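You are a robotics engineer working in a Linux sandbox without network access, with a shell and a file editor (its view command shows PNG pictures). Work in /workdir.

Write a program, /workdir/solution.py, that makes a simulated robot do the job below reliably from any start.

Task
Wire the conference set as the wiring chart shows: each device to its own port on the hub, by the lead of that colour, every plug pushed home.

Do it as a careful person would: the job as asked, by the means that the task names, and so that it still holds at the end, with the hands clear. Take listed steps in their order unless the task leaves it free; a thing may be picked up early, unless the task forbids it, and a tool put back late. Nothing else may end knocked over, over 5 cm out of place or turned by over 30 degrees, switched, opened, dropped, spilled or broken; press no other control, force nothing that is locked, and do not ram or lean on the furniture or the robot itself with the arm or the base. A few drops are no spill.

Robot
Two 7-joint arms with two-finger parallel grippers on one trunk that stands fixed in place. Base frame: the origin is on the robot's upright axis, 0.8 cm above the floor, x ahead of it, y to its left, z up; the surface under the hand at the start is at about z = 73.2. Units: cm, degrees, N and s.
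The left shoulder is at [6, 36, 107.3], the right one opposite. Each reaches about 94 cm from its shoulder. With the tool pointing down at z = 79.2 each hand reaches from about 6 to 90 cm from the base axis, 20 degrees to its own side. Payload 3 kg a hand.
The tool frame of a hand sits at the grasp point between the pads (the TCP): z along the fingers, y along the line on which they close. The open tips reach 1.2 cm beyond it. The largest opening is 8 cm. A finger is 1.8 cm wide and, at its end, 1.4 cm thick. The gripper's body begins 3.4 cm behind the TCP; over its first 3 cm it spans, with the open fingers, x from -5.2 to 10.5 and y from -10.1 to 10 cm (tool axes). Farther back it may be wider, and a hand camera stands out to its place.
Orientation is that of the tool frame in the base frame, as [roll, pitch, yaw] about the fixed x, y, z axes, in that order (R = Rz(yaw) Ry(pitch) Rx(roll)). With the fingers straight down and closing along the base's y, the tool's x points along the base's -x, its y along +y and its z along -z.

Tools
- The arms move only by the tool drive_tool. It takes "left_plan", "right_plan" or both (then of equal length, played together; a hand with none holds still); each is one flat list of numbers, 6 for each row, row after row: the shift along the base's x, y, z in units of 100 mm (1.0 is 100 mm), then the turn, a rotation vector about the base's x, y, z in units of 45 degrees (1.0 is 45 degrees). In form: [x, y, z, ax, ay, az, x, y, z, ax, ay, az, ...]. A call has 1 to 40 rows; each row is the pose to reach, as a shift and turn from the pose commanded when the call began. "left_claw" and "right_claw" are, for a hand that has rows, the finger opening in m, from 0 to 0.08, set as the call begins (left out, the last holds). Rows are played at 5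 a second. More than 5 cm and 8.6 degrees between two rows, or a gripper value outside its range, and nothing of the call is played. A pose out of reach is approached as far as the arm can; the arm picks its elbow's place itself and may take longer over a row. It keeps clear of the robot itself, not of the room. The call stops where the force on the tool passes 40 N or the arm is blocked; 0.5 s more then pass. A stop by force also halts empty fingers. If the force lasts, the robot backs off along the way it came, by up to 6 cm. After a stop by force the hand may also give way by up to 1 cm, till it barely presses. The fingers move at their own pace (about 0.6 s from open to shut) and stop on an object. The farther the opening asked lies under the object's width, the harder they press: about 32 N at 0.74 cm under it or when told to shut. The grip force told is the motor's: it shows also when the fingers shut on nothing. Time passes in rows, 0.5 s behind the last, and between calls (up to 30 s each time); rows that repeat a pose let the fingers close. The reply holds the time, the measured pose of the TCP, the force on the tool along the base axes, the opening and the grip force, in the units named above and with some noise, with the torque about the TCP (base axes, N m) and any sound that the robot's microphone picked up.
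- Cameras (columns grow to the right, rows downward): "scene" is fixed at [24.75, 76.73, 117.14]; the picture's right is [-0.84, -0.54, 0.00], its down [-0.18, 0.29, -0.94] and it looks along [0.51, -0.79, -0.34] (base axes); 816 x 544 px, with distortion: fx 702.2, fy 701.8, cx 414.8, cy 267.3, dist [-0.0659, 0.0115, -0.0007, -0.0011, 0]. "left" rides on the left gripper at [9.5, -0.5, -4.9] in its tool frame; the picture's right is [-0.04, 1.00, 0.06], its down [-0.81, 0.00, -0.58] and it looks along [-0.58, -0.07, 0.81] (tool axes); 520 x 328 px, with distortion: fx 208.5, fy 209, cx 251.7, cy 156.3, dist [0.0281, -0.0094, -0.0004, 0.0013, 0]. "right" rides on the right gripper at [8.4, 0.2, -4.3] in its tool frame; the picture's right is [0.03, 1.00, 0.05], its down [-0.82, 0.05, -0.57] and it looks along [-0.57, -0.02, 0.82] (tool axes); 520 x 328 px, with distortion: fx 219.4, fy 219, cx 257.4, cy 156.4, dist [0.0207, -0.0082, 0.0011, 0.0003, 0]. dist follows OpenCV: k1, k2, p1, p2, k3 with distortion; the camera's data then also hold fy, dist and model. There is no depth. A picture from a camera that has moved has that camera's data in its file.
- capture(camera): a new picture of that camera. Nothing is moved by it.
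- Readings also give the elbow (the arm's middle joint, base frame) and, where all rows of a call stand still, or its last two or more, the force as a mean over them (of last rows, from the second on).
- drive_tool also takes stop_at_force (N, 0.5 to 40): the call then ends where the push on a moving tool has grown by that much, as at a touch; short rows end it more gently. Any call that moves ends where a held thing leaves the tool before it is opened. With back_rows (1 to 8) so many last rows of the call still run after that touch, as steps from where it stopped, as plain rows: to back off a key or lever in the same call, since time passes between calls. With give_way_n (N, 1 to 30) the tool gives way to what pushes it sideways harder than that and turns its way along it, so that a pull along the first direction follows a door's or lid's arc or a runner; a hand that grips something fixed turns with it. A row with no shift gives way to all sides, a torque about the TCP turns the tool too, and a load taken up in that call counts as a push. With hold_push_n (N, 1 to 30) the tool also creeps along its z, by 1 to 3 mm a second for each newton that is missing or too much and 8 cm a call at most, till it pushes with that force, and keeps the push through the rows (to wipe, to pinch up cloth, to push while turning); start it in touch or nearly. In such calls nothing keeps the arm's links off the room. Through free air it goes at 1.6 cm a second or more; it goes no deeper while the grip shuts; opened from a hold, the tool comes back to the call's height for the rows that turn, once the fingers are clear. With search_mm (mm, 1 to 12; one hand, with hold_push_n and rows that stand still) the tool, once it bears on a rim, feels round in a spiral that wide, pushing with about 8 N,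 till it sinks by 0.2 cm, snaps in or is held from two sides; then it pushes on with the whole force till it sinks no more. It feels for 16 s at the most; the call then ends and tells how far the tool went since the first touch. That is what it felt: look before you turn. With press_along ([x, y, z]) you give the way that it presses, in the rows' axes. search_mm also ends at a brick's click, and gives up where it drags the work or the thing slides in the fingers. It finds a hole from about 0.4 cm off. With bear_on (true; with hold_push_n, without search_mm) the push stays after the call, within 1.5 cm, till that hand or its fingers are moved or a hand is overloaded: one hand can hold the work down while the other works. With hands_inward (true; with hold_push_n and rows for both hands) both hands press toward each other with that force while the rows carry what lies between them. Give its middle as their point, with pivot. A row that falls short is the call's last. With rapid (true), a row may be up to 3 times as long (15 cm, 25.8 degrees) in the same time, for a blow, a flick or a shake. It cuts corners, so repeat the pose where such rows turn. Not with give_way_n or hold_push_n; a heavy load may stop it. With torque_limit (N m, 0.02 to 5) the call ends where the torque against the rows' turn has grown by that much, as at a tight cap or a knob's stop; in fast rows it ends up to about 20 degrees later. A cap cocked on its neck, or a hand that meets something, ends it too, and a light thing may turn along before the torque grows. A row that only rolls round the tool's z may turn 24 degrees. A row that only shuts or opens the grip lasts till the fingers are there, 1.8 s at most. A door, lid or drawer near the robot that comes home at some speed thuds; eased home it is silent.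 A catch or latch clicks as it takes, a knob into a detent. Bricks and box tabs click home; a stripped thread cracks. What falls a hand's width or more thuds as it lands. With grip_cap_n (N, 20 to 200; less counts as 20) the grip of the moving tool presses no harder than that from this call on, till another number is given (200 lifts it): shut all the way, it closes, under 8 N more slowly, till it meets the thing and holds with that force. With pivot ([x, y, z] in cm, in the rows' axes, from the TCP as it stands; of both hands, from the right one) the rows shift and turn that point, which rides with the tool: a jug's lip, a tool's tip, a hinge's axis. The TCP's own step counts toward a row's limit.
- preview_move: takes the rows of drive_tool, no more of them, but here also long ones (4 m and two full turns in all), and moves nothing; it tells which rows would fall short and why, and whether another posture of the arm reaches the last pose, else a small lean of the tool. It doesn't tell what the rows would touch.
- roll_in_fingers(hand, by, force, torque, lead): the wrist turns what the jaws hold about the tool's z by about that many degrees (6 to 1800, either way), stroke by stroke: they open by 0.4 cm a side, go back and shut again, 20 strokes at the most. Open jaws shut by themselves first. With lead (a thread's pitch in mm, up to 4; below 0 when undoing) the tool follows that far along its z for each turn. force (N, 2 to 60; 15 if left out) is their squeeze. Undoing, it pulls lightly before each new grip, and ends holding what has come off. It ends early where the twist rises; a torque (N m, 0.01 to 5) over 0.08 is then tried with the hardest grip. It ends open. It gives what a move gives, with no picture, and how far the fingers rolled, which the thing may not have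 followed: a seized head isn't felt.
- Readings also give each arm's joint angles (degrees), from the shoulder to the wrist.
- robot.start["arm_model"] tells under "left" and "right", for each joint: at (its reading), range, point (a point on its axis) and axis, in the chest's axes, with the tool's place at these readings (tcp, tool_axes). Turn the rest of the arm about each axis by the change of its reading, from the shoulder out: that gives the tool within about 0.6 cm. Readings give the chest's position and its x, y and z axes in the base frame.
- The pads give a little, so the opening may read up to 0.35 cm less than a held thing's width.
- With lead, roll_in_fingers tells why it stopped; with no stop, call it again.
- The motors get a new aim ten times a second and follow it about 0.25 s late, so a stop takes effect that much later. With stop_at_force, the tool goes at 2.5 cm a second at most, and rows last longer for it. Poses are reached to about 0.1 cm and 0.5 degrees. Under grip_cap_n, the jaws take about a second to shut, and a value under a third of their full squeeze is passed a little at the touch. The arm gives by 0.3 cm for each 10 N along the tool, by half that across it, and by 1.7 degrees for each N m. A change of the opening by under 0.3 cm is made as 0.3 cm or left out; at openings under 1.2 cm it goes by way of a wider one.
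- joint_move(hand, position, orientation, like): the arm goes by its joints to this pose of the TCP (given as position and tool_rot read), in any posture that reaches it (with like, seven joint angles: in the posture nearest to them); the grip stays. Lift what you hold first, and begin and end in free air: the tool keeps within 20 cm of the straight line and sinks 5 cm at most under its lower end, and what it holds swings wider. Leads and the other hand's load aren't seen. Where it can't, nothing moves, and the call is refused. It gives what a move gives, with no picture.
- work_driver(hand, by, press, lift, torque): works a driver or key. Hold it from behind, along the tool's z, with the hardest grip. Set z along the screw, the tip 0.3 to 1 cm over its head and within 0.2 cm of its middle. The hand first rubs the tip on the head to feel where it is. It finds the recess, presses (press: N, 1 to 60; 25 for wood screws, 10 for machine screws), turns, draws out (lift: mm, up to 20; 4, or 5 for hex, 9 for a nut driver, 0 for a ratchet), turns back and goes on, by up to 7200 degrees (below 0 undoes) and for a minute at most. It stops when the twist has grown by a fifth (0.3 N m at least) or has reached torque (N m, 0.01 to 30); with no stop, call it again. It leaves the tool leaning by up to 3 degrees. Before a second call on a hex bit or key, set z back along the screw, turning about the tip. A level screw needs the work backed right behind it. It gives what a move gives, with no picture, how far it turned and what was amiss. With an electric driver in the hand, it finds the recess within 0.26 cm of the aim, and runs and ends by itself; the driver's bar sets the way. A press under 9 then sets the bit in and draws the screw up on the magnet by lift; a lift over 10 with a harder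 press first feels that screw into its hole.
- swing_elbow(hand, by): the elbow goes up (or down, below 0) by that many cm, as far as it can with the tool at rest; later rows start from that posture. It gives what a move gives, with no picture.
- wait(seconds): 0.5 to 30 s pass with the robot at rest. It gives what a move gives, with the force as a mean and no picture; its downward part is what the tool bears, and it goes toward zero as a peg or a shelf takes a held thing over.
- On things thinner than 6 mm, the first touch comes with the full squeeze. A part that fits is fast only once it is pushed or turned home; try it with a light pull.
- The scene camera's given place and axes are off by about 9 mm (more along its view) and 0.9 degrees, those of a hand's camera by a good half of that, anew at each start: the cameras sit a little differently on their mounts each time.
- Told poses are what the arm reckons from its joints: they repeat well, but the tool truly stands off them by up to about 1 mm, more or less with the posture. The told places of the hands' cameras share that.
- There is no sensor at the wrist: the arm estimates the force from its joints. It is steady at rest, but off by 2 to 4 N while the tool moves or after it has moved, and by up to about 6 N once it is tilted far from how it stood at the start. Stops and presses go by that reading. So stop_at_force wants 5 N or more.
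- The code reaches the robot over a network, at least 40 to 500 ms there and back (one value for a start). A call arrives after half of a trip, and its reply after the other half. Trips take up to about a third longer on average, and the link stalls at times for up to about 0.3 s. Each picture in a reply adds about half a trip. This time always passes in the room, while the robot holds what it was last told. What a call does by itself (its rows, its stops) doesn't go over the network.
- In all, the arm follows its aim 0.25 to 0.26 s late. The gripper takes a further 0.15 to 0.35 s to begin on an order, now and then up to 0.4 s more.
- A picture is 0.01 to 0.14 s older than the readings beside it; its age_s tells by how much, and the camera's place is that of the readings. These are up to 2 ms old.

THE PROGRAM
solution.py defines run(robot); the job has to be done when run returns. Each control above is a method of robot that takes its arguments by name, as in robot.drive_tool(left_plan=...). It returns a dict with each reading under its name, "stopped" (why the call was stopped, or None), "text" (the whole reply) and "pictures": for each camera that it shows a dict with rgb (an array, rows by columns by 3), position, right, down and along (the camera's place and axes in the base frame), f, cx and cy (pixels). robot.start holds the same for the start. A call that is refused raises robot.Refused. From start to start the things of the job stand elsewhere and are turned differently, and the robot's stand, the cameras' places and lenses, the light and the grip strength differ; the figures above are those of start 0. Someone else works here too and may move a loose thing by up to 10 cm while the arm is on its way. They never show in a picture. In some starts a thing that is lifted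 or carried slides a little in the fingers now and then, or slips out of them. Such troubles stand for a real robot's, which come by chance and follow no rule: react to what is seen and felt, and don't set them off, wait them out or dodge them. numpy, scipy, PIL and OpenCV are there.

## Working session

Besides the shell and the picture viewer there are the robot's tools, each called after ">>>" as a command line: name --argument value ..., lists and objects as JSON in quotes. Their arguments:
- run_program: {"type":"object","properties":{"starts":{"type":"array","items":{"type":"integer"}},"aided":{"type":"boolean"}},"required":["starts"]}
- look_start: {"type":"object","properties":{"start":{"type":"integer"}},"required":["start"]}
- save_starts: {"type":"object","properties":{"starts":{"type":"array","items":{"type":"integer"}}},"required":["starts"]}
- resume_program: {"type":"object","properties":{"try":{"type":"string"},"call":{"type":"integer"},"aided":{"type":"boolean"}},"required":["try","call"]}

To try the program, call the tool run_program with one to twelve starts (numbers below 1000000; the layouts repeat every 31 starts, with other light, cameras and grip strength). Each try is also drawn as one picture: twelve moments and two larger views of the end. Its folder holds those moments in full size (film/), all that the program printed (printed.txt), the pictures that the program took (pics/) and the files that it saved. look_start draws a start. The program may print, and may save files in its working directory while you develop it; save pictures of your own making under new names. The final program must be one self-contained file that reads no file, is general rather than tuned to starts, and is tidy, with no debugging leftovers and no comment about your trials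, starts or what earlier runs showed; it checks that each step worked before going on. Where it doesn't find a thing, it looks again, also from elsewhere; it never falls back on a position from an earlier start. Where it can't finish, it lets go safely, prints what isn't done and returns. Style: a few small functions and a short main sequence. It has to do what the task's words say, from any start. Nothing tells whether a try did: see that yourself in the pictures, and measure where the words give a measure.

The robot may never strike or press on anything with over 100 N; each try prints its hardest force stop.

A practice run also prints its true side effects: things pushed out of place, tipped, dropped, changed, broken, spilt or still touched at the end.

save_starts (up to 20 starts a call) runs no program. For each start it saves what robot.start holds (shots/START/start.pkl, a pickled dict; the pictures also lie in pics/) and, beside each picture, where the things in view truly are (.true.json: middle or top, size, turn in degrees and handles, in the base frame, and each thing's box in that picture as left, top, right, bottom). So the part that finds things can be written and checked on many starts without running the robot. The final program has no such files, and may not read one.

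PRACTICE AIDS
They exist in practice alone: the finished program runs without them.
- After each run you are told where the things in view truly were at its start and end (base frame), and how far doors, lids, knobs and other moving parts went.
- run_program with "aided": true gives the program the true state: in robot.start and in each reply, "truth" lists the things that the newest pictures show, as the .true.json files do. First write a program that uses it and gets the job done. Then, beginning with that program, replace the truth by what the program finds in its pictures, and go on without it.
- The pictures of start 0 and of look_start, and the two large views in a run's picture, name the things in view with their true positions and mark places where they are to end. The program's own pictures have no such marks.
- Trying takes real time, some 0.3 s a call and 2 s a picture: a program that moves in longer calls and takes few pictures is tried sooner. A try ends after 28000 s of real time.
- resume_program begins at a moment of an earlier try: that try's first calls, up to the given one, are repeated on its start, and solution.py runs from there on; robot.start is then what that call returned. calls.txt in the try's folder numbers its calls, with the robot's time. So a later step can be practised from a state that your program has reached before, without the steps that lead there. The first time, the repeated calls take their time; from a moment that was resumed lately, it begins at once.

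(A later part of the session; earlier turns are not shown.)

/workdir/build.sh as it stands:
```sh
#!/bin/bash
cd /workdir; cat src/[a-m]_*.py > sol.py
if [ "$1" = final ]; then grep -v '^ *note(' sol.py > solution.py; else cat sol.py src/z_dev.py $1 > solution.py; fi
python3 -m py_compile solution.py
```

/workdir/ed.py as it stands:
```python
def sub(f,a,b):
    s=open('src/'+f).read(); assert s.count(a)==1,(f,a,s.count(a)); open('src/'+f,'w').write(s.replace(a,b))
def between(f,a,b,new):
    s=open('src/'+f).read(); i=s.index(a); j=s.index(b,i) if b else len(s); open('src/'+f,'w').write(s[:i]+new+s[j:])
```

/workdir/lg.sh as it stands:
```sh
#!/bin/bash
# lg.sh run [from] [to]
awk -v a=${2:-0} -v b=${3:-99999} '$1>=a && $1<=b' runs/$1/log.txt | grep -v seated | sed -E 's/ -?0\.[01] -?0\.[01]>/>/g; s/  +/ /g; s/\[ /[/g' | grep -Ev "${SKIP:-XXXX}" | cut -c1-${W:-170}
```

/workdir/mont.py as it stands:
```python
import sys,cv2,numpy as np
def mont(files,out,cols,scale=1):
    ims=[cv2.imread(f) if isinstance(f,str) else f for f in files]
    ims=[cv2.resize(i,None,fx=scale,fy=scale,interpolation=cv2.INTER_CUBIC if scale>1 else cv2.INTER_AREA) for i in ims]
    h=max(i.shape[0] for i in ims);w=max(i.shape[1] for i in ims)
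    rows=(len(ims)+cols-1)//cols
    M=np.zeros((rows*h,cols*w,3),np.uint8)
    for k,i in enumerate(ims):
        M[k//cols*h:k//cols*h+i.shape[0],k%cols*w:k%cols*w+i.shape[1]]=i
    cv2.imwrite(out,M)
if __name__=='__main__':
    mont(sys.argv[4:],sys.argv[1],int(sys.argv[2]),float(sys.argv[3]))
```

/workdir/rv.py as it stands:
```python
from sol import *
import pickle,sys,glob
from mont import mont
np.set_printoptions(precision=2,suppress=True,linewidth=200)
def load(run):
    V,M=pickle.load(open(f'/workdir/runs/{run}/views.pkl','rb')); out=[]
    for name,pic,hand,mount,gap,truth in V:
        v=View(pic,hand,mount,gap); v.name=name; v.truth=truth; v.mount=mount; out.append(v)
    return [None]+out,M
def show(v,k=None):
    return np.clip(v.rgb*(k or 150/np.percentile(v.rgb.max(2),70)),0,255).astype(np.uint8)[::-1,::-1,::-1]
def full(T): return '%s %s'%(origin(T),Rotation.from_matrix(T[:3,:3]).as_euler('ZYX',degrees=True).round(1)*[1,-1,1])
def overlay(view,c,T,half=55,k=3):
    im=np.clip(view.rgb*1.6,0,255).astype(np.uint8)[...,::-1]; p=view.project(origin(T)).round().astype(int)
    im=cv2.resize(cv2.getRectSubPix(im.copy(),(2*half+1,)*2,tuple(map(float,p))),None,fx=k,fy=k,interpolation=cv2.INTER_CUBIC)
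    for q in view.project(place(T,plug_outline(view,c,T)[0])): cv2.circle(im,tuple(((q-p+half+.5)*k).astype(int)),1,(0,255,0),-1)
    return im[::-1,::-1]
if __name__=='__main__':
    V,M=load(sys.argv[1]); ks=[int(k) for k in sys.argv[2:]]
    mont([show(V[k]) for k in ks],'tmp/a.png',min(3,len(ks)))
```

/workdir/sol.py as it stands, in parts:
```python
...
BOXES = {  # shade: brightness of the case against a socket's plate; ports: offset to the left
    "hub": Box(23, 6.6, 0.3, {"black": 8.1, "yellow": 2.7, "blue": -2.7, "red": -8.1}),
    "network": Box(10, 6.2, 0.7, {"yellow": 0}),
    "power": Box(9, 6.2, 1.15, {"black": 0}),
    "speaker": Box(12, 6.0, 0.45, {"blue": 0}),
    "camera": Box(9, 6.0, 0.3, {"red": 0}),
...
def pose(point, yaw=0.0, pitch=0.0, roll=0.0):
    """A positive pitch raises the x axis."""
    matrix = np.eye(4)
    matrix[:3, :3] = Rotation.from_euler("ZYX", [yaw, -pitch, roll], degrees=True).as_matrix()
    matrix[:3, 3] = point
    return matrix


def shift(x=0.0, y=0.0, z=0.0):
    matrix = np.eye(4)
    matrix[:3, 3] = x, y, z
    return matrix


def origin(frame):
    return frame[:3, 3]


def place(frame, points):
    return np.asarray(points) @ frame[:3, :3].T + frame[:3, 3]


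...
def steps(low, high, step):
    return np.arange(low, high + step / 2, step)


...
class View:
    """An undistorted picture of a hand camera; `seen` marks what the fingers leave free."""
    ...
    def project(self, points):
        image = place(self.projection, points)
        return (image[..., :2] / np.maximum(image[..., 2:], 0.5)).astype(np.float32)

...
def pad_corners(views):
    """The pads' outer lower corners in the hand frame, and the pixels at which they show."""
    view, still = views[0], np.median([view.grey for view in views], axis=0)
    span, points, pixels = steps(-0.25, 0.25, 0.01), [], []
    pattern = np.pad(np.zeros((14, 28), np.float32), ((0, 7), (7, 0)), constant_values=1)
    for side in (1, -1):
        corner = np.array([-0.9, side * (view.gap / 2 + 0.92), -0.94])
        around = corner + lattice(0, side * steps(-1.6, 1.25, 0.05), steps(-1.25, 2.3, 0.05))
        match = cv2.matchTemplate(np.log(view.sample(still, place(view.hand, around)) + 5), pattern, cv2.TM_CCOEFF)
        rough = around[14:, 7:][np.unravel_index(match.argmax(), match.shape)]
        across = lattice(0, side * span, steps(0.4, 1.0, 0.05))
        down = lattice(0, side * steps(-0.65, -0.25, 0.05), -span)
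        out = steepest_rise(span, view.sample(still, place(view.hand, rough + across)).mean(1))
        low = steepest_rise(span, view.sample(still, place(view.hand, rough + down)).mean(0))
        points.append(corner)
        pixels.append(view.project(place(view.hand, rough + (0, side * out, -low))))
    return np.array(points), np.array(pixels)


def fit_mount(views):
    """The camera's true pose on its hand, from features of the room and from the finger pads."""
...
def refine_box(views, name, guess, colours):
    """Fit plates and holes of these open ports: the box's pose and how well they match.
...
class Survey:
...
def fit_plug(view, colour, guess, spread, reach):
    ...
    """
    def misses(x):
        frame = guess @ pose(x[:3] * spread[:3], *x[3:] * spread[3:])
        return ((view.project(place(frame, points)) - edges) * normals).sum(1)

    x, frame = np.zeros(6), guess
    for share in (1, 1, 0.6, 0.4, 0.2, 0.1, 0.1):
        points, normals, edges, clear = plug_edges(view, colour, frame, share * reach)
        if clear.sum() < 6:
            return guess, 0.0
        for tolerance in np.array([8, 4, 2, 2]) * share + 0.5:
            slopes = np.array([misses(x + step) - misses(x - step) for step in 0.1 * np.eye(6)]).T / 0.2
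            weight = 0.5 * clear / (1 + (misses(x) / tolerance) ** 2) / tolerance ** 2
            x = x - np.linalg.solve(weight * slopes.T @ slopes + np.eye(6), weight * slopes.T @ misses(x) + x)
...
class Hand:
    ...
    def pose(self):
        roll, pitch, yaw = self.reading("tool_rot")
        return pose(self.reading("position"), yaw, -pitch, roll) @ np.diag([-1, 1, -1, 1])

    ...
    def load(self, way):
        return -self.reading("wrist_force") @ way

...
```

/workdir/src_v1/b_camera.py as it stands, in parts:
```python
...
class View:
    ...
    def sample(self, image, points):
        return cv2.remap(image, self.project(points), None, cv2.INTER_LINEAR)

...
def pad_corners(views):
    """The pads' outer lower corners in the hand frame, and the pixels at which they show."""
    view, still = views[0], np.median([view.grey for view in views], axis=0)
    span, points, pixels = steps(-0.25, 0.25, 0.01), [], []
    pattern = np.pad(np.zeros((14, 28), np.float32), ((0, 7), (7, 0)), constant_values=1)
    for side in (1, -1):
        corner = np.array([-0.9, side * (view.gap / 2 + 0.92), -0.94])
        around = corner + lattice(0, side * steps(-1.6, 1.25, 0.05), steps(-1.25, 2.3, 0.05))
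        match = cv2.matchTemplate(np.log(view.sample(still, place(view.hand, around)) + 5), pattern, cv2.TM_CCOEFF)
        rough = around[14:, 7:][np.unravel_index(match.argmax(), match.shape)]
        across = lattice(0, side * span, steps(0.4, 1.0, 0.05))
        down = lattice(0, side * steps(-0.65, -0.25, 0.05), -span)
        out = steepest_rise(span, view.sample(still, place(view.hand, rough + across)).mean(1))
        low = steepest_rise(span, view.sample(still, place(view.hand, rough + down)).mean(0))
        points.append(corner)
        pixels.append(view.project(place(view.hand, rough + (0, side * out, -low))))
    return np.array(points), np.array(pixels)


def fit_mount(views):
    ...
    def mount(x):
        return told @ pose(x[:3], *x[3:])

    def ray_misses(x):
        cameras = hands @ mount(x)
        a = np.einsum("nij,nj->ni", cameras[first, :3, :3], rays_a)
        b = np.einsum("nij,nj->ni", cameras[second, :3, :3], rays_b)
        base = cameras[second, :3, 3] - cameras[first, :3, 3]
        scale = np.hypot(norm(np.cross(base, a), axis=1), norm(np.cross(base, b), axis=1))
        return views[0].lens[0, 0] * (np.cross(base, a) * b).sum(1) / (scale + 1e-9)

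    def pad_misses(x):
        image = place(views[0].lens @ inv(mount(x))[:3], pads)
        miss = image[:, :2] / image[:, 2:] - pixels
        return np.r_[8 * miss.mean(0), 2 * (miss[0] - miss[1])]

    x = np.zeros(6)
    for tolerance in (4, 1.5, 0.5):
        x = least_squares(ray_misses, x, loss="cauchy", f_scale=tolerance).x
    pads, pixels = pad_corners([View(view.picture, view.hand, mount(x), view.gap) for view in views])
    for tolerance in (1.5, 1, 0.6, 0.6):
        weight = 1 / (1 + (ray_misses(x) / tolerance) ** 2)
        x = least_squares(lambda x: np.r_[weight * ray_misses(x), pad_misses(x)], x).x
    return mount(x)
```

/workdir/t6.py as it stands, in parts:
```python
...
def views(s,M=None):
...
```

View /workdir/tmp/a.png

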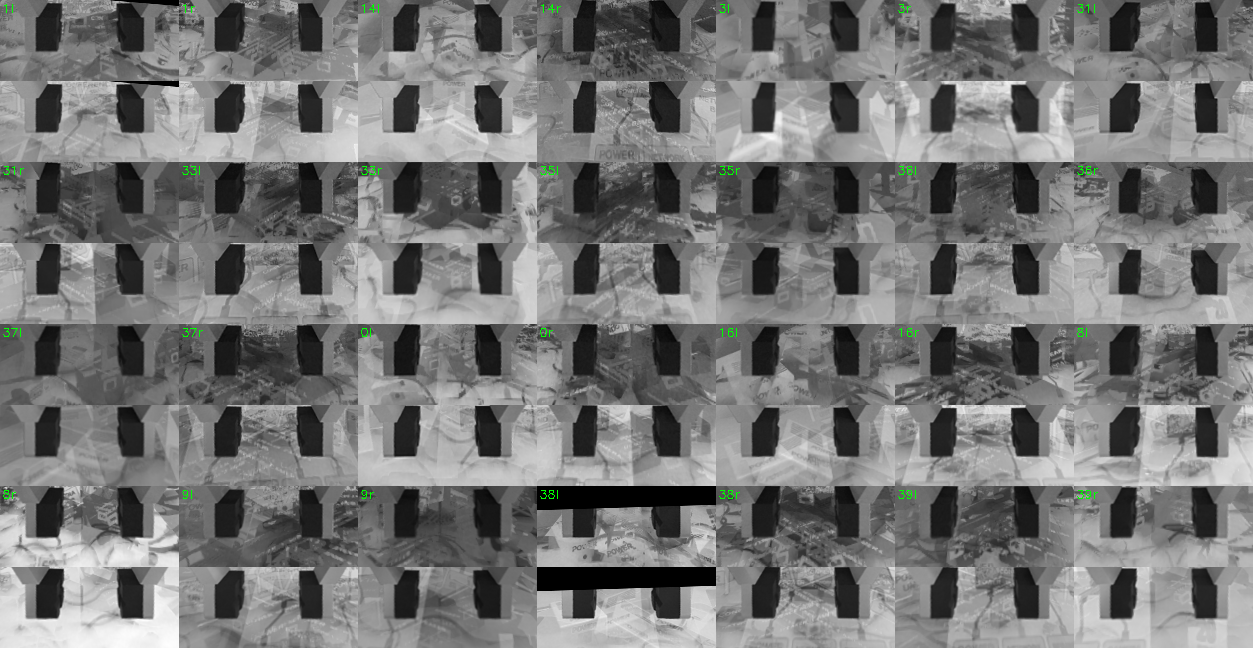

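```bash
cd /workdir && cp sol.py sol_old.py && python3 - <<'E'
from ed import *
sub('b_camera.py','''    view, still = views[0], np.median([view.grey for view in views], axis=0)
''','''    view, still = views[0], np.sort([view.grey for view in views], axis=0)[-3:].mean(0)
''')
E
./build.sh; cat > c4.py <<'E'
from rv import *
import sol, sol_old
D=pickle.load(open('tmp/cal.pkl','rb'))
names=['hub','speaker','camera','power','network']
R={0:[],1:[]}
for s,V in D.items():
    for k in (0,7):
        line=s+'lr'[k>0]
        for n,mod in enumerate((sol_old,sol)):
            vs=[mod.View(p,h,m,g) for _,p,h,m,g,_ in V[k:k+7]]
            m=mod.fit_mount(vs); E=[]
            pads,pix=mod.pad_corners([mod.View(v.picture,v.hand,m,v.gap) for v in vs])
            im=place(vs[0].lens@inv(m)[:3],pads); d=(im[:,:2]/im[:,2:]-pix)
            for j,name in enumerate(names):
                W=V[14+2*j:16+2*j]
                if W[0][0]!=V[k][0]: continue
                t=[t for t in W[0][5] if name in t['name'] and 'yaw' in t]
                if not t: continue
                t=t[0]; T=pose((*t['centre'][:2],t['foot_top_z'][0]),t['yaw']+90)@shift(-5.5)
                f,match=refine_box([View(p,h,m,g) for _,p,h,_,g,_ in W],name,T,list(BOXES[name].ports))
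                if match>0.88: E.append(origin(inv(T)@f))
            e=np.mean(E,0); R[n].append(e)
            line+=' | %s d%s'%(e,(d[0]-d[1]).round(1))
        print(line)
for n in R: print(np.mean(R[n],0),np.std(R[n],0))
E
python3 c4.py
```

```text
1l | [ 0.09 -0.07 -0.07] d[-0.2 -0.5] | [ 0.09 -0.07 -0.07] d[-0.2 -0.5]
1r | [0.11 0.02 0.04] d[-0.1 -0. ] | [0.1  0.02 0.05] d[-0.1 -0.1]
14l | [-0.08  0.03  0.06] d[ 0.1 -0.2] | [-0.08  0.03  0.06] d[ 0.1 -0.2]
14r | [ 0.16 -0.05 -0.08] d[-0.1  0. ] | [ 0.17 -0.06 -0.08] d[-0.   0.2]
3l | [-0.03 -0.06 -0.01] d[ 0.1 -0.2] | [-0.   -0.06 -0.01] d[ 0.1 -0.3]
3r | [-0.03  0.02  0.03] d[0.2 0.3] | [-0.03  0.02  0.03] d[0.1 0.2]
31l | [0.04 0.04 0.02] d[-0.  -0.5] | [0.05 0.04 0.02] d[-0.  -0.6]
31r | [ 0.22  0.02 -0.12] d[0.  0.2] | [ 0.21  0.02 -0.11] d[-0.   0.1]
33l | [ 0.06 -0.05 -0.05] d[-0.  -0.2] | [ 0.04 -0.05 -0.04] d[-0. -0.]
33r | [-0.02 -0.05  0.05] d[ 0.1 -0.3] | [-0.03 -0.05  0.05] d[ 0.1 -0. ]
35l | [ 0.04  0.1  -0.07] d[-0.2 -0.7] | [ 0.03  0.1  -0.07] d[-0.1 -0.1]
35r | [ 0.07  0.05 -0.06] d[0. 0.] | [ 0.06  0.05 -0.05] d[0.1 0.2]
36l | [ 0.01 -0.04 -0.04] d[ 0.  -0.4] | [ 0.01 -0.04 -0.04] d[ 0.  -0.5]
36r | [ 0.99 -0.05 -0.38] d[ 8.5 -1.2] | [ 1.06 -0.05 -0.41] d[ 9.3 -1.3]
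37l | [ 0.14 -0.08  0.01] d[-0.1 -0. ] | [ 0.15 -0.08  0.01] d[-0.2 -0.2]
37r | [ 0.1   0.04 -0.08] d[-0.1  0.1] | [ 0.09  0.04 -0.07] d[-0.   0.3]
0l | [-0.06 -0.13 -0.07] d[-0.1 -0.3] | [-0.06 -0.13 -0.07] d[-0.1 -0.3]
0r | [-0.03  0.05 -0.07] d[-0.1 -0.3] | [-0.02  0.05 -0.07] d[-0.1 -0. ]
16l | [0.07 0.03 0.04] d[-0. -0.] | [0.07 0.03 0.04] d[-0.  -0.1]
16r | [ 0.06 -0.06 -0.02] d[-0.1  0.1] | [ 0.06 -0.06 -0.02] d[-0.1  0.3]
8l | [ 0.12 -0.02 -0.01] d[ 0.1 -0.6] | [ 0.11 -0.01 -0.  ] d[ 0.1 -0.5]
8r | [ 0.19  0.02 -0.18] d[0.1 0.4] | [ 0.2   0.02 -0.18] d[0.1 0.3]
9l | [ 0.13  0.01 -0.11] d[-0.2 -0.2] | [ 0.12  0.01 -0.1 ] d[-0.2 -0.3]
9r | [-0.02  0.03  0.  ] d[0.1 0.2] | [-0.02  0.03  0.01] d[0.1 0.1]
38l | [0.02 0.02 0.04] d[ 0.  -0.4] | [0.03 0.02 0.04] d[ 0.  -0.4]
38r | [-0.   -0.12  0.01] d[-0.3  0.5] | [-0.   -0.12  0.  ] d[-0.4  0.2]
39l | [ 0.07 -0.01  0.03] d[-0.  -0.4] | [ 0.07 -0.    0.03] d[-0.  -0.4]
39r | [0.05 0.   0.05] d[0.1 0.3] | [0.04 0.   0.05] d[0.1 0.3]
[ 0.09 -0.01 -0.04] [0.19 0.05 0.09]
[ 0.09 -0.01 -0.04] [0.2  0.05 0.09]
```

```bash
cd /workdir && cat > c3.py <<'E'
from rv import *
import sol
D=pickle.load(open('tmp/cal.pkl','rb')); ims=[]
for s,k in (('36',7),('38',7),('39',7)):
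    V=D[s]
    vs=[View(p,h,m,g) for _,p,h,m,g,_ in V[k:k+7]]
    print([v.gap for v in vs])
    G=np.array([w.rgb for w in vs])
    for im in (np.sort(G,0)[-3:].mean(0),G[2],G[6]):
        ims.append(cv2.resize(np.clip(im[190:328,160:360]*2,0,255).astype(np.uint8)[::-1,::-1,::-1],None,fx=2.2,fy=2.2,interpolation=cv2.INTER_CUBIC))
mont(ims,'tmp/a.png',3)
E
python3 c3.py
```

```text
[2.99, 2.99, 2.99, 2.99, 2.99, 2.99, 2.99]
[2.96, 2.96, 2.96, 2.96, 2.96, 2.96, 2.96]
[2.96, 2.96, 2.96, 2.96, 2.96, 2.96, 2.96]
```

View /workdir/tmp/a.png

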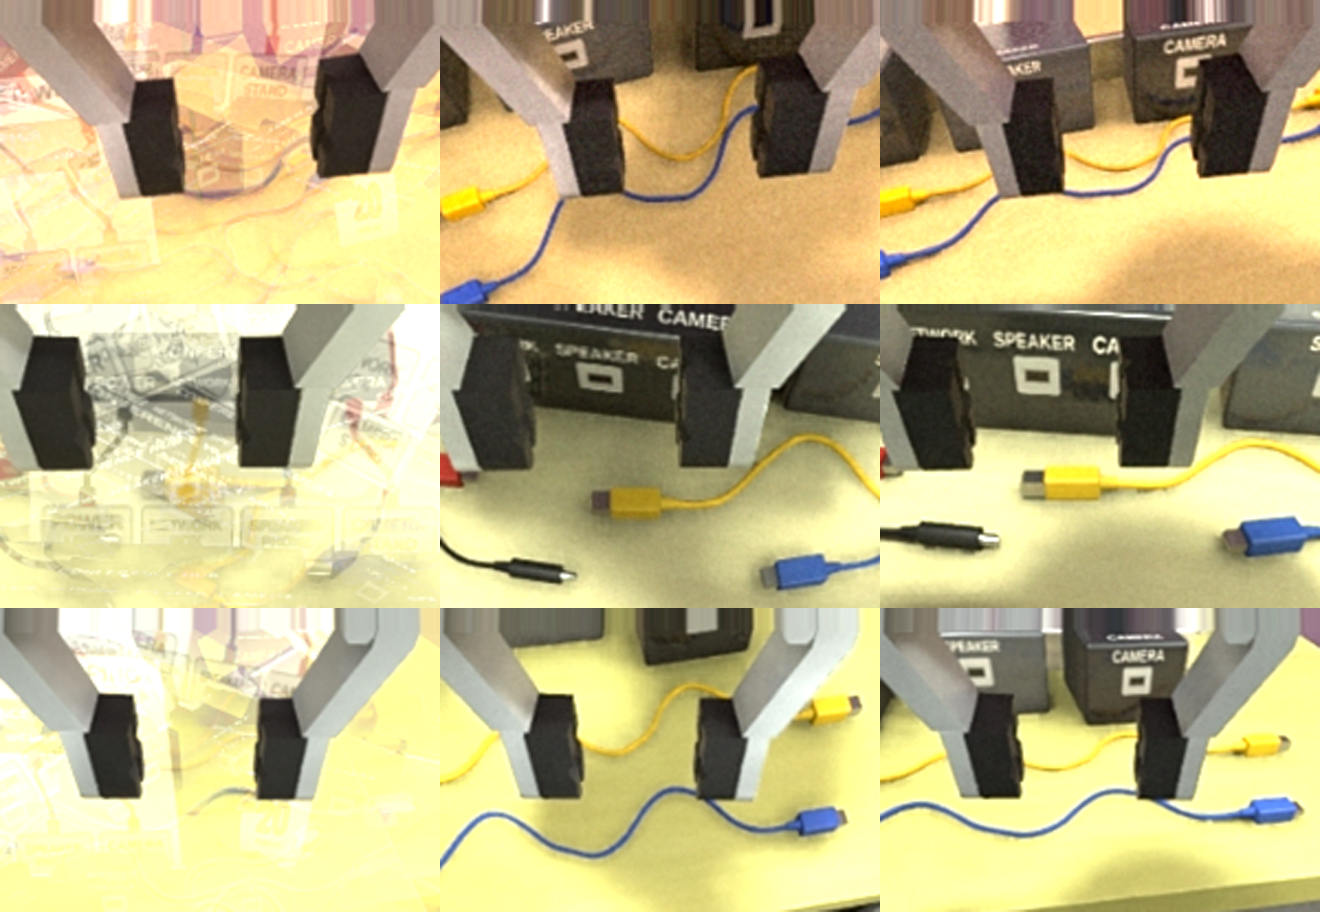

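```bash
cd /workdir && cat > c3.py <<'E'
from rv import *
import sol
D=pickle.load(open('tmp/cal.pkl','rb')); ims=[]
pc=sol.pad_corners
def spy(views):
    pads,pix=pc(views); v=views[0]
    im=np.sort([w.rgb for w in views],0)[-3:].mean(0)
    im=cv2.resize(np.clip(im*1.5,0,255).astype(np.uint8)[...,::-1],None,fx=3,fy=3,interpolation=cv2.INTER_CUBIC)
    for p,q in zip(pix,v.project(place(v.hand,pads))):
        cv2.circle(im,tuple(((p+.5)*3).astype(int)),3,(0,255,0),-1); cv2.circle(im,tuple(((q+.5)*3).astype(int)),3,(0,0,255),-1)
    print(full(inv(v.hand)@v.camera),pix, v.gap)
    ims.append(im[570:984,480:1080][::-1,::-1]); return pads,pix
sol.pad_corners=spy
for s,k in (('36',7),('38',7)):
    vs=[View(p,h,m,g) for _,p,h,m,g,_ in D[s][k:k+7]]
    print('told',full(inv(vs[0].hand)@vs[0].camera)); print('fit',full(sol.fit_mount(vs)))
mont(ims,'tmp/a.png',2)
E
python3 c3.py
```

```text
told [-8.41  0.51  4.54] [ 88.4   5.8 147.2]
[-8.77 -0.81  3.6 ] [ 89.7   7.6 146.7] [[304.73 236.49]
 [192.11 248.95]] 2.99
fit [-8.04  0.24  3.78] [ 89.5   6.5 147. ]
told [-8.58 -0.18  4.66] [ 86.9  -1.4 150.4]
[-9.03 -0.51  5.29] [ 87.2  -1.3 150.5] [[341.4  251.64]
 [228.51 253.31]] 2.96
fit [-8.96 -0.46  5.14] [ 87.1  -1.3 150.4]
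```

View /workdir/tmp/a.png

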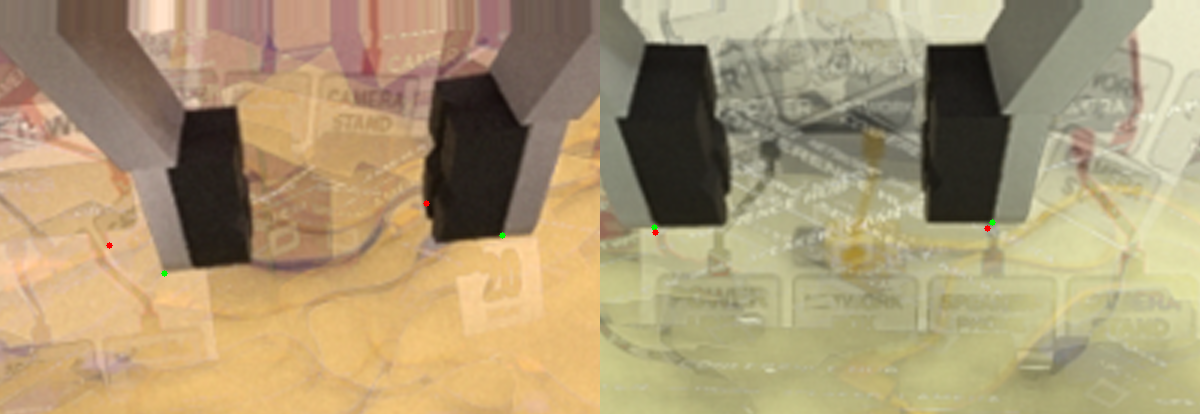

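```bash
cd /workdir && python3 - <<'E'
from ed import *
sub('b_camera.py','side * steps(-1.6, 1.25, 0.05), steps(-1.25, 2.3, 0.05))','side * steps(-2.4, 2.05, 0.05), steps(-2.05, 3.1, 0.05))')
sub('b_camera.py','''        match = cv2.matchTemplate(np.log(view.sample(still, place(view.hand, around)) + 5), pattern, cv2.TM_CCOEFF)
''','''        patch = view.sample(np.log((still + 5) / np.median(still)), place(view.hand, around))
        match = cv2.matchTemplate(np.minimum(patch, -0.4), pattern, cv2.TM_CCOEFF)
''')
between('b_camera.py','''    x = np.zeros(6)
    for tolerance in (4, 1.5, 0.5):''',None,'''    def misses(x):
        return np.r_[weight * ray_misses(x), pad_misses(x), x]

    x = np.zeros(6)
    for tolerances in ((8, 5, 3, 2), (1.5, 1, 0.6, 0.6, 0.6)):
        pads, pixels = pad_corners([View(view.picture, view.hand, mount(x), view.gap) for view in views])
        for tolerance in tolerances:
            weight = 1 / (1 + (ray_misses(x) / tolerance) ** 2)
            x = least_squares(misses, x).x
    return mount(x)

''')
E
./build.sh; python3 c4.py
```

```text
1l | [ 0.09 -0.07 -0.07] d[-0.2 -0.5] | [ 0.08 -0.05 -0.09] d[-0.2 -0.5]
1r | [0.11 0.02 0.04] d[-0.1 -0. ] | [0.1  0.02 0.05] d[-0.1 -0.1]
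14l | [-0.08  0.03  0.06] d[ 0.1 -0.2] | [-0.08  0.03  0.06] d[ 0.1 -0.2]
14r | [ 0.16 -0.05 -0.08] d[-0.1  0. ] | [ 0.15 -0.05 -0.08] d[-0.   0.2]
3l | [-0.03 -0.06 -0.01] d[ 0.1 -0.2] | [-0.01 -0.07 -0.01] d[ 0.1 -0.3]
3r | [-0.03  0.02  0.03] d[0.2 0.3] | [-0.02  0.02  0.03] d[0.2 0.2]
31l | [0.04 0.04 0.02] d[-0.  -0.5] | [0.05 0.03 0.02] d[ 0.  -0.6]
31r | [ 0.22  0.02 -0.12] d[0.  0.2] | [ 0.23  0.06 -0.12] d[ 0.  -0.1]
33l | [ 0.06 -0.05 -0.05] d[-0.  -0.2] | [ 0.04 -0.05 -0.03] d[-0. -0.]
33r | [-0.02 -0.05  0.05] d[ 0.1 -0.3] | [-0.03 -0.06  0.05] d[ 0.1 -0. ]
35l | [ 0.04  0.1  -0.07] d[-0.2 -0.7] | [ 0.03  0.1  -0.06] d[-0.1 -0.1]
35r | [ 0.07  0.05 -0.06] d[0. 0.] | [ 0.05  0.05 -0.05] d[0.  0.1]
36l | [ 0.01 -0.04 -0.04] d[ 0.  -0.4] | [ 0.01 -0.04 -0.04] d[ 0.  -0.5]
36r | [ 0.99 -0.05 -0.38] d[ 8.5 -1.2] | [ 0.18 -0.06 -0.06] d[-0.   0.1]
37l | [ 0.14 -0.08  0.01] d[-0.1 -0. ] | [ 0.16 -0.08  0.01] d[-0.2 -0.2]
37r | [ 0.1   0.04 -0.08] d[-0.1  0.1] | [ 0.08  0.04 -0.07] d[-0.   0.3]
0l | [-0.06 -0.13 -0.07] d[-0.1 -0.3] | [-0.06 -0.13 -0.07] d[-0.1 -0.3]
0r | [-0.03  0.05 -0.07] d[-0.1 -0.3] | [-0.02  0.05 -0.08] d[-0.1 -0. ]
16l | [0.07 0.03 0.04] d[-0. -0.] | [0.07 0.03 0.04] d[-0.  -0.1]
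16r | [ 0.06 -0.06 -0.02] d[-0.1  0.1] | [ 0.06 -0.06 -0.02] d[-0.1  0.3]
8l | [ 0.12 -0.02 -0.01] d[ 0.1 -0.6] | [ 0.11 -0.02 -0.01] d[ 0.2 -0.5]
8r | [ 0.19  0.02 -0.18] d[0.1 0.4] | [ 0.2   0.02 -0.18] d[0.1 0.3]
9l | [ 0.13  0.01 -0.11] d[-0.2 -0.2] | [ 0.13  0.01 -0.11] d[-0.1 -0.3]
9r | [-0.02  0.03  0.  ] d[0.1 0.2] | [-0.02  0.03  0.01] d[0.1 0.1]
38l | [0.02 0.02 0.04] d[ 0.  -0.4] | [0.02 0.02 0.04] d[-0.  -0.4]
38r | [-0.   -0.12  0.01] d[-0.3  0.5] | [-0.   -0.12  0.  ] d[-0.3  0.2]
39l | [ 0.07 -0.01  0.03] d[-0.  -0.4] | [ 0.07 -0.    0.03] d[ 0.  -0.4]
39r | [0.05 0.   0.05] d[0.1 0.3] | [0.03 0.   0.05] d[0.2 0.2]
[ 0.09 -0.01 -0.04] [0.19 0.05 0.09]
[ 0.06 -0.01 -0.03] [0.08 0.06 0.06]
```

```bash
cd /workdir && SKIP="map|stretched|box" W=165 ./lg.sh 017_start39 | sed -E 's/\(the readings.*one//; s/ERR.*//' | head -120
```

```text
 136 #24 push power 25.22 [-18.9 -2.8 -0.6]
 171 #26 push network 25.13 [-18.6 -4.2 0.3]
 233 #28 push hub 25.01 [-25.7 -4.2 -1.7]
 304 #30 push speaker 24.26 [0.3 1.1 0.2]
 349 #32 push camera 24.83 [-18.7 -2.5 0.5]
 374 #38 loose bla [16 15] -109 bla [27 47] -111 yel [15 -43] -88 yel [14 -9] 93 blu [6 -5] 90 blu [6 -40] -89 red [13 42] 90 red [14 7] -89
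 374 #38 hoist red <13.98 7.02 0.55|-89.2> to <5.00 -30.00 0.55|-100.0> left 1.45
 382 #39 hover red <13.88 6.86 0.51|-88.9 -2.4 -0.0> 0.91 left 1.45 
 389 #39 grip 1.63 [13.86 7.02 1.45] [-1.1 -2.3 -1. ]
 435 #43 loose bla [16 15] -109 bla [27 48] 71 yel [15 -43] -87 yel [14 -9] 89 blu [6 -5] 90 blu [6 -40] -89 red [14 5] 64 red [5 -30] -99
 435 #43 fetch black <15.65 14.84 0.60|-109.1> to <12.00 19.34 0.60|-109.1> left 1.30 [-4. 1.]
 453 #43 grip 0.31 [16.64 18.73 1.33] [-1.9 -0.5 0.8]
 481 #47 loose bla [12 19] -103 bla [27 48] 67 yel [15 -43] -87 yel [14 -9] 90 blu [6 -5] 90 blu [6 -40] -90 red [14 5] 63 red [5 -30] -98
 481 #47 hoist black <12.50 19.19 0.60|-103.2> to <7.00 44.00 0.60|90.0> left 1.45
 492 #48 hover black <12.37 18.92 0.58|-104.4> 0.94 left 1.45 
 500 #48 grip 1.09 [12.44 19.17 1.42] [-2.2 -1.1 0.2]
 552 #52 loose bla [7 44] 87 bla [8 8] -81 yel [15 -43] -87 yel [14 -9] 89 blu [6 -5] 90 blu [6 -40] -89 red [13 5] 64 red [5 -30] -98
 552 #52 hoist black <6.93 43.84 0.60|86.9> to <7.00 44.00 0.60|90.0> left 1.45
 563 #53 hover black <6.85 43.96 0.57|85.0 -0.9 -0.1> 0.94 left 1.45 
 570 #53 grip 1.12 [6.82 43.83 1.49] [-1.6 0.9 -0.3]
 618 #57 loose bla [7 44] 90 bla [8 8] -79 yel [15 -43] -86 yel [14 -9] 91 blu [6 -5] 90 blu [6 -40] -90 red [14 5] 64 red [5 -30] -99
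 618 #57 hoist black <7.05 43.79 0.60|89.5> to <7.00 44.00 0.60|90.0> left 1.45
 629 #58 hover black <6.94 43.86 0.58|86.0 -0.5 -0.1> 0.81 left 1.45 
 636 #58 grip 1.12 [6.94 43.63 1.52] [-1.2 0.3 0.5]
 684 #62 loose bla [7 44] 89 bla [8 8] -79 yel [15 -43] -88 yel [14 -9] 90 blu [6 -5] 90 blu [6 -40] -89 red [14 5] 63 red [5 -30] -99
 684 #62 hoist black <7.02 43.93 0.60|89.1> to <7.00 44.00 0.60|90.0> left 1.45
 695 #63 hover black <6.88 43.98 0.58|84.6 -0.2 -0.1> 0.83 left 1.45 
 703 #63 grip 1.09 [6.82 43.85 1.47] [-2.5 -1.5 -2.3]
 751 #67 loose bla [7 44] 90 bla [8 9] -78 yel [15 -43] -88 yel [14 -9] 91 blu [6 -5] 90 blu [6 -40] -89 red [14 5] 64 red [5 -30] -98
 751 #67 fetch black <8.48 8.93 0.60|-78.2> to <7.50 11.93 0.60|-78.2> left 1.30 [4. 0.]
 769 #67 grip 0.27 [7.74 13.37 1.34] [-1.1 -0.8 0.7]
 796 #71 loose bla [7 44] 85 bla [7 12] -79 yel [15 -43] -88 yel [14 -9] 90 blu [6 -5] 90 blu [6 -40] -90 red [14 5] 64 red [5 -30] -99
 796 #71 fetch black <7.24 11.81 0.60|-79.1> to <7.50 11.81 0.60|-54.1> left 1.30 [4. 0.]
 815 #71 grip 0.27 [6.59 16.33 1.34] [-1.3 0. -0.4]
 842 #75 loose bla [7 44] 85 bla [7 11] -62 yel [15 -43] -87 yel [14 -9] 90 blu [6 -5] 90 blu [6 -40] -89 red [14 5] 63 red [5 -30] -99
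 842 #75 fetch black <6.94 11.09 0.60|-62.4> to <9.00 12.59 0.60|-62.4> left 1.30 [4. 0.]
 859 #75 grip 0.31 [5.33 14.68 1.33] [-2.3 -1.1 -0.2]
 886 #79 loose bla [9 12] -67 bla [6 44] 77 yel [15 -43] -87 yel [14 -9] 89 blu [6 -5] 90 blu [6 -40] -90 red [14 5] 64 red [5 -30] -98
 896 #80 hover black <8.70 12.18 0.58|-67.3> 0.89 left 1.45 
 904 #80 grip 1.09 [8.66 12.36 1.43] [-1.5 -2.8 -0.7]
 909 #81 port hub <25.08 -0.68 -0.01|-0.2> 0.96 
 925 #81 press 0.35 [-14.9 -1.4 2.1] False
 927 #81 home [-0.08 -0.03 -0.06] 14.24 True
 951 #85 loose bla [8 38] 85 yel [15 -43] -87 yel [14 -9] 90 blu [6 -5] 90 blu [6 -40] -89 red [13 5] 63 red [5 -30] -99
 962 #86 hover black <7.54 38.22 0.57|82.0 -1.0 -0.1> 0.88 left 1.45 
 969 #86 grip 1.09 [7.51 38.05 1.4 ] [-2.3 -1.4 -0.2]
 975 #87 port power <25.42 34.53 -0.06|-2.8> 0.95 
 990 #87 press 0.35 [-13.5 -2.9 2.6] False
 993 #87 home [-0.02 -0.13 0.02] 18.19 True
1016 #91 loose yel [16 -43] -88 yel [14 -9] 89 blu [6 -5] 90 blu [6 -40] -89 red [14 5] 64 red [5 -30] -99
1016 #91 hoist yellow <13.82 -8.60 0.65|88.7> to <7.00 2.00 0.65|90.0> right 1.45
1024 #92 hover yellow <13.80 -8.42 0.63|91.9 -1.5 -0.1> 0.80 right 1.45 
1032 #92 grip 1.43 [13.76 -8.58 1.5 ] [-0.9 0.1 0. ]
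1079 #96 loose yel [8 -33] -82 yel [7 2] 97 blu [6 -40] -89 blu [6 -5] 89 red [3 20] 88 red [5 -16] -76
1079 #96 hoist yellow <8.46 -33.04 0.65|-82.4> to <7.00 2.00 0.65|90.0> right 1.95
1087 #97 hover yellow <8.30 -33.43 0.64|-82.5 -0.5 0.2> 0.95 right 1.95 
1095 #97 grip 1.43 [8.27 -33.23 1.91] [-0.1 1.5 1.1]
1146 #101 loose yel [6 -31] -88 yel [7 1] 88 blu [6 -40] -89 blu [6 -5] 91 red [3 20] 86 red [4 -16] -69
1146 #101 hoist yellow <6.43 -31.21 0.65|-88.3> to <13.00 38.00 0.65|90.0> left 1.45
1154 #102 hover yellow <6.33 -31.42 0.61|-87.0 -3.6 0.2> 0.94 left 1.45 
1162 #102 grip 1.43 [6.35 -31.28 1.48] [-1.2 -3.6 1.1]
1215 #106 loose yel [15 5] -77 yel [13 39] 91 blu [6 -40] -89 blu [6 -5] 90 red [4 -16] -67 red [3 20] 87
1215 #106 hoist yellow <13.28 38.96 0.65|91.3> to <13.00 38.00 0.65|90.0> left 1.45
1227 #107 hover yellow <12.96 39.08 0.62|91.1 -2.3 0.3> 0.75 left 1.45 
1234 #107 grip 1.46 [12.95 38.94 1.47] [-2.7 -0.4 0. ]
1282 #111 loose yel [15 6] -92 yel [13 39] 93 blu [6 -40] -89 blu [6 -5] 90 red [4 -16] -67 red [3 20] 86
1282 #111 hoist yellow <13.10 38.69 0.65|93.3> to <13.00 38.00 0.65|90.0> left 1.45
1293 #112 hover yellow <12.80 38.83 0.64|95.9 -0.9 -0.4> 0.73 left 1.45 
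1301 #112 grip 1.50 [12.81 38.62 1.46] [-2.3 -1.3 0.6]
1350 #116 loose yel [12 6] -101 yel [13 38] 91 blu [6 -40] -89 blu [6 -5] 90 red [4 -15] -67 red [3 20] 86
1360 #117 hover yellow <11.61 5.55 0.61|-99.9 -2.6 -0.0> 0.84 left 1.45 
1368 #117 grip 1.43 [11.6 5.72 1.42] [0. -1.6 -0.2]
1374 #118 port hub <25.08 -0.69 0.00|-0.2> 0.98 
1392 #118 press 0.33 [-13.9 -2.2 0.2] False
1394 #118 home [0.01 -0.01 -0.03] 14.81 True
1418 #122 loose yel [12 33] 73 blu [6 -40] -89 blu [6 -5] 90 red [4 -16] -65 red [3 20] 86
1430 #123 hover yellow <12.04 33.21 0.60|73.0 -3.4 -0.1> 0.98 left 1.45 
1437 #123 grip 1.43 [11.98 33.04 1.45] [-1.1 0.4 0.7]
1443 #124 port network <25.24 20.86 -0.02|0.0> 0.97 
1460 #124 press 0.50 [-14.2 -2.9 3.3] False
1463 #124 home [-0. -0.02 -0.05] 15.78 True
1487 #128 loose blu [6 -40] -89 blu [6 -5] 91 red [5 -16] -68 red [3 20] 75
1487 #128 hoist red <4.64 -15.76 0.55|-68.0> to <5.00 4.00 0.55|-100.0> left 1.45
1498 #129 hover red <4.59 -15.92 0.51|-68.0 -3.1 0.1> 0.83 left 1.45 
1505 #129 grip 1.63 [4.47 -15.69 1.47] [-0.2 -0.8 0.3]
1555 #133 loose blu [6 -5] 90 blu [6 -40] -90 red [13 38] 68 red [5 4] -97
1555 #133 hoist blue <6.19 -5.16 0.55|90.2> to <7.00 -16.00 0.55|90.0> right 1.45
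1562 #134 hover blue <6.13 -5.00 0.51|90.6 -2.1 -0.0> 0.94 right 1.45 
1570 #134 grip 1.63 [6.1 -5.17 1.42] [0.5 0.7 -0.7]
1619 #138 loose blu [7 -16] 90 blu [8 -51] -77 red [13 38] 67 red [5 4] -97
1619 #138 hoist blue <7.18 -16.20 0.55|90.4> to <7.00 -16.00 0.55|90.0> right 1.45
1628 #139 hover blue <7.05 -15.90 0.52|89.1 -3.3 -0.1> 0.94 right 1.45 
1636 #139 grip 1.63 [7.06 -16.14 1.43] [-1.2 0. -1.2]
1684 #143 loose blu [7 -16] 93 blu [8 -50] -76 red [13 38] 68 red [5 4] -97
1684 #143 hoist blue <7.33 -16.03 0.55|92.8> to <7.00 -16.00 0.55|90.0> right 1.45
1694 #144 hover blue <7.14 -15.77 0.52|90.8 -2.3 -0.1> 0.83 right 1.45 
1701 #144 grip 1.63 [7.08 -15.92 1.48] [-0.9 0.4 -1.7]
1749 #148 loose blu [8 -50] -76 blu [7 -16] 95 red [13 38] 67 red [5 4] -97
1749 #148 hoist blue <7.40 -16.02 0.55|94.6> to <7.00 -16.00 0.55|90.0> right 1.45
1758 #149 hover blue <7.20 -15.76 0.53|92.4 -2.1 -0.1> 0.81 right 1.45 
1765 #149 grip 1.63 [7.18 -15.86 1.44] [-0.6 0.8 -1.3]
1813 #153 loose blu [8 -50] -78 blu [7 -16] 95 red [13 38] 67 red [5 4] -97
1813 #153 hoist blue <7.28 -16.00 0.55|95.0> to <7.00 -16.00 0.55|90.0> right 1.45
1822 #154 hover blue <7.10 -15.70 0.52|92.6 -3.4 -0.1> 0.76 right 1.45 
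1830 #154 grip 1.63 [7.09 -15.8 1.45] [-1.5 0.1 -1.4]
1878 #158 loose blu [8 -49] -79 blu [7 -16] 97 red [13 38] 67 red [5 4] -97
1878 #158 fetch blue <7.31 -16.08 0.54|96.7 -0.1 -0.3> to <7.50 -16.08 0.54|46.7> right 1.45 [-0. 0.]
1886 #159 hover blue <7.05 -15.88 0.54|93.6 -1.4 0.1> 0.70 right 1.45 
1894 #159 grip 1.67 [7.09 -16.07 1.42] [-1.2 0.3 0.2]
1924 #163 loose blu [8 -16] 61 blu [8 -50] -78 red [13 38] 67 red [5 4] -97
1931 #164 hover blue <7.81 -15.66 0.53|58.9 -2.5 -0.1> 0.77 left 1.45 
1938 #164 grip 1.67 [7.75 -15.79 1.43] [-0.4 -1.6 -0.6]
1944 #165 port hub <25.08 -0.70 -0.03|-0.2> 0.96 
1958 #165 press 0.37 [-15.4 0.2 3.3] False
1970 #165 home [0.5 0.08 0. ] 32.87 False
1975 #165 stuck True
1985 #165 press -0.46 [-13. -3.5 -1.5] False
1987 #165 home [0.51 0.18 0.01] 21.67 False
1991 #165 stuck True
1998 #165 press -0.26 [-15.4 -1.3 2. ] False
```

```bash
cd /workdir && SKIP="map|stretched|box" W=165 ./lg.sh 017_start39 1998 | sed -E 's/\(the readings.*one//; s/ERR.*//' | head -60; ls runs/017_start39 | head -20 | tr '\n' ' '; awk '$0~/t *=? *19[5-7][0-9]\./' runs/017_start39/calls.txt | head; sed -n 3,5p runs/017_start39/calls.txt | cut -c1-200; python3 mont.py tmp/a.png 2 0.9 runs/017_start39/map0{4,8}.png runs/017_start39/map1{3,5}.png
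```

```text
1998 #165 press -0.26 [-15.4 -1.3 2. ] False
1999 #165 home [0.5 0.19 0.29] 17.05 False
2003 #165 stuck True
2028 #169 loose blu [9 -34] -83 red [13 38] 67 red [5 4] -97
2035 #170 hover blue <9.20 -33.97 0.53|-83.9 -0.4 -0.1> 0.94 right 1.45 
2043 #170 grip 1.63 [9.14 -33.75 1.47] [0.4 1.3 -0.4]
2049 #171 port speaker <24.88 -20.62 0.01|-0.2> 0.98 
2104 #171 press 0.77 [-12.9 -0.2 -0.9] False
2121 #171 search [-0.68 -0.58 0.48] False
2121 #171 home [-0.68 -0.58 0.48] 10.77 False
2128 #171 stuck False
2163 #175 loose blu [9 -34] -88 red [13 38] 68 red [5 4] -97
2171 #176 hover blue <9.13 -33.69 0.53|-86.7 -0.4 -0.1> 0.91 right 1.45 
2179 #176 grip 1.63 [9.12 -33.56 1.39] [-0.1 0.6 -1.2]
2185 #177 port speaker <24.88 -20.57 0.03|-0.2> 0.98 
2239 #177 press 0.69 [-15.1 -1.9 0.6] False
2256 #177 search [-0.54 -0.67 0.46] False
2256 #177 home [-0.54 -0.67 0.46] 6.48 False
2263 #177 stuck False
2299 #181 loose blu [9 -33] -88 red [13 38] 67 red [5 4] -97
2307 #182 hover blue <9.14 -33.50 0.53|-86.9 -0.2 -0.1> 0.87 right 1.45 
2315 #182 grip 1.63 [9.14 -33.32 1.42] [-1.2 1.6 -0.2]
2321 #183 port speaker <24.88 -20.56 0.04|-0.2> 0.98 
2353 #183 press 0.70 [-12.8 -2.9 -0.1] False
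2370 #183 search [-0.55 -0.47 0.26] False
2370 #183 home [-0.55 -0.47 0.26] 14.10 False
2378 #183 stuck False
2413 #187 loose blu [9 -33] -88 red [13 38] 67 red [5 4] -96
2421 #188 hover blue <9.13 -33.24 0.53|-87.0 -0.5 -0.1> 0.91 right 1.45 
2429 #188 grip 1.63 [9.11 -33.06 1.42] [-1. 1.9 -0.8]
2435 #189 port speaker <24.88 -20.56 0.04|-0.2> 0.98 
2489 #189 press 0.74 [-13.8 -0.1 -0.5] False
2506 #189 search [-0.63 -0.51 0.03] False
2506 #189 home [-0.63 -0.51 0.03] 3.51 False
2513 #189 stuck False
2548 #193 loose blu [9 -33] -88 red [13 38] 67 red [5 4] -96
2556 #194 hover blue <9.08 -33.15 0.53|-87.2 -0.3 -0.1> 0.94 right 1.45 
2564 #194 grip 1.63 [9.05 -32.9 1.43] [-1.5 1.4 -0.4]
2570 #195 port speaker <24.88 -20.55 0.04|-0.2> 0.98 
2625 #195 press 0.64 [-3.6 4.3 -5.2] False
2638 #195 search [-0.58 -0.44 0.17] False
2638 #195 home [-0.58 -0.44 0.17] 3.11 False
2645 #195 stuck False
2681 #199 loose blu [9 -33] -87 red [13 38] 67 red [5 4] -96
2681 #199 hoist red <4.99 4.10 0.55|-96.4> to <5.00 -30.00 0.55|-100.0> left 1.45
2688 #200 hover red <4.81 3.82 0.55|-96.8 -1.4 0.5> 0.82 left 1.45 
2696 #200 grip 1.84 [4.83 3.98 1.43] [-1.7 -1. 0.1]
2696 #200 SETBACK the red lead was not gripped as planned
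2719 #204 loose blu [9 -33] -87 red [13 38] 67 red [5 4] -97
2719 #204 hoist red <4.94 4.16 0.55|-97.5> to <5.00 -30.00 0.55|-100.0> left 1.45
2730 #205 hover red <4.78 3.89 0.54|-97.7 -1.3 0.5> 0.78 left 1.45 
2737 #205 grip 1.80 [4.78 4.03 1.4 ] [-1.8 -1.4 -2.5]
2784 #209 loose blu [9 -33] -87 red [12 4] 71 red [5 -30] -97
2784 #209 hoist red <5.14 -29.50 0.55|-97.3> to <5.00 -30.00 0.55|-100.0> left 1.45
2796 #210 hover red <5.01 -29.81 0.56|-98.9 -0.6 0.5> 0.79 left 1.45 
2804 #210 grip 1.87 [5. -29.58 1.4 ] [-1.3 -0.5 0. ]
2804 #210 SETBACK the red lead was not gripped as planned
2829 #214 loose blu [9 -33] -87 red [12 4] 70 red [5 -29] -98
2829 #214 hoist red <5.07 -29.46 0.55|-98.1> to <5.00 -30.00 0.55|-100.0> left 1.45
2841 #215 hover red <4.95 -29.76 0.56|-99.8 -0.6 0.5> 0.80 left 1.45 
calls.txt film film.png log.txt map01.png map02.png map03.png map04.png map05.png map06.png map07.png map08.png map09.png map10.png map11.png map12.png map13.png map14.png map15.png map16.png 3 7.8 s drive_tool
4 8.1 s capture
5 10.4 s drive_tool
```

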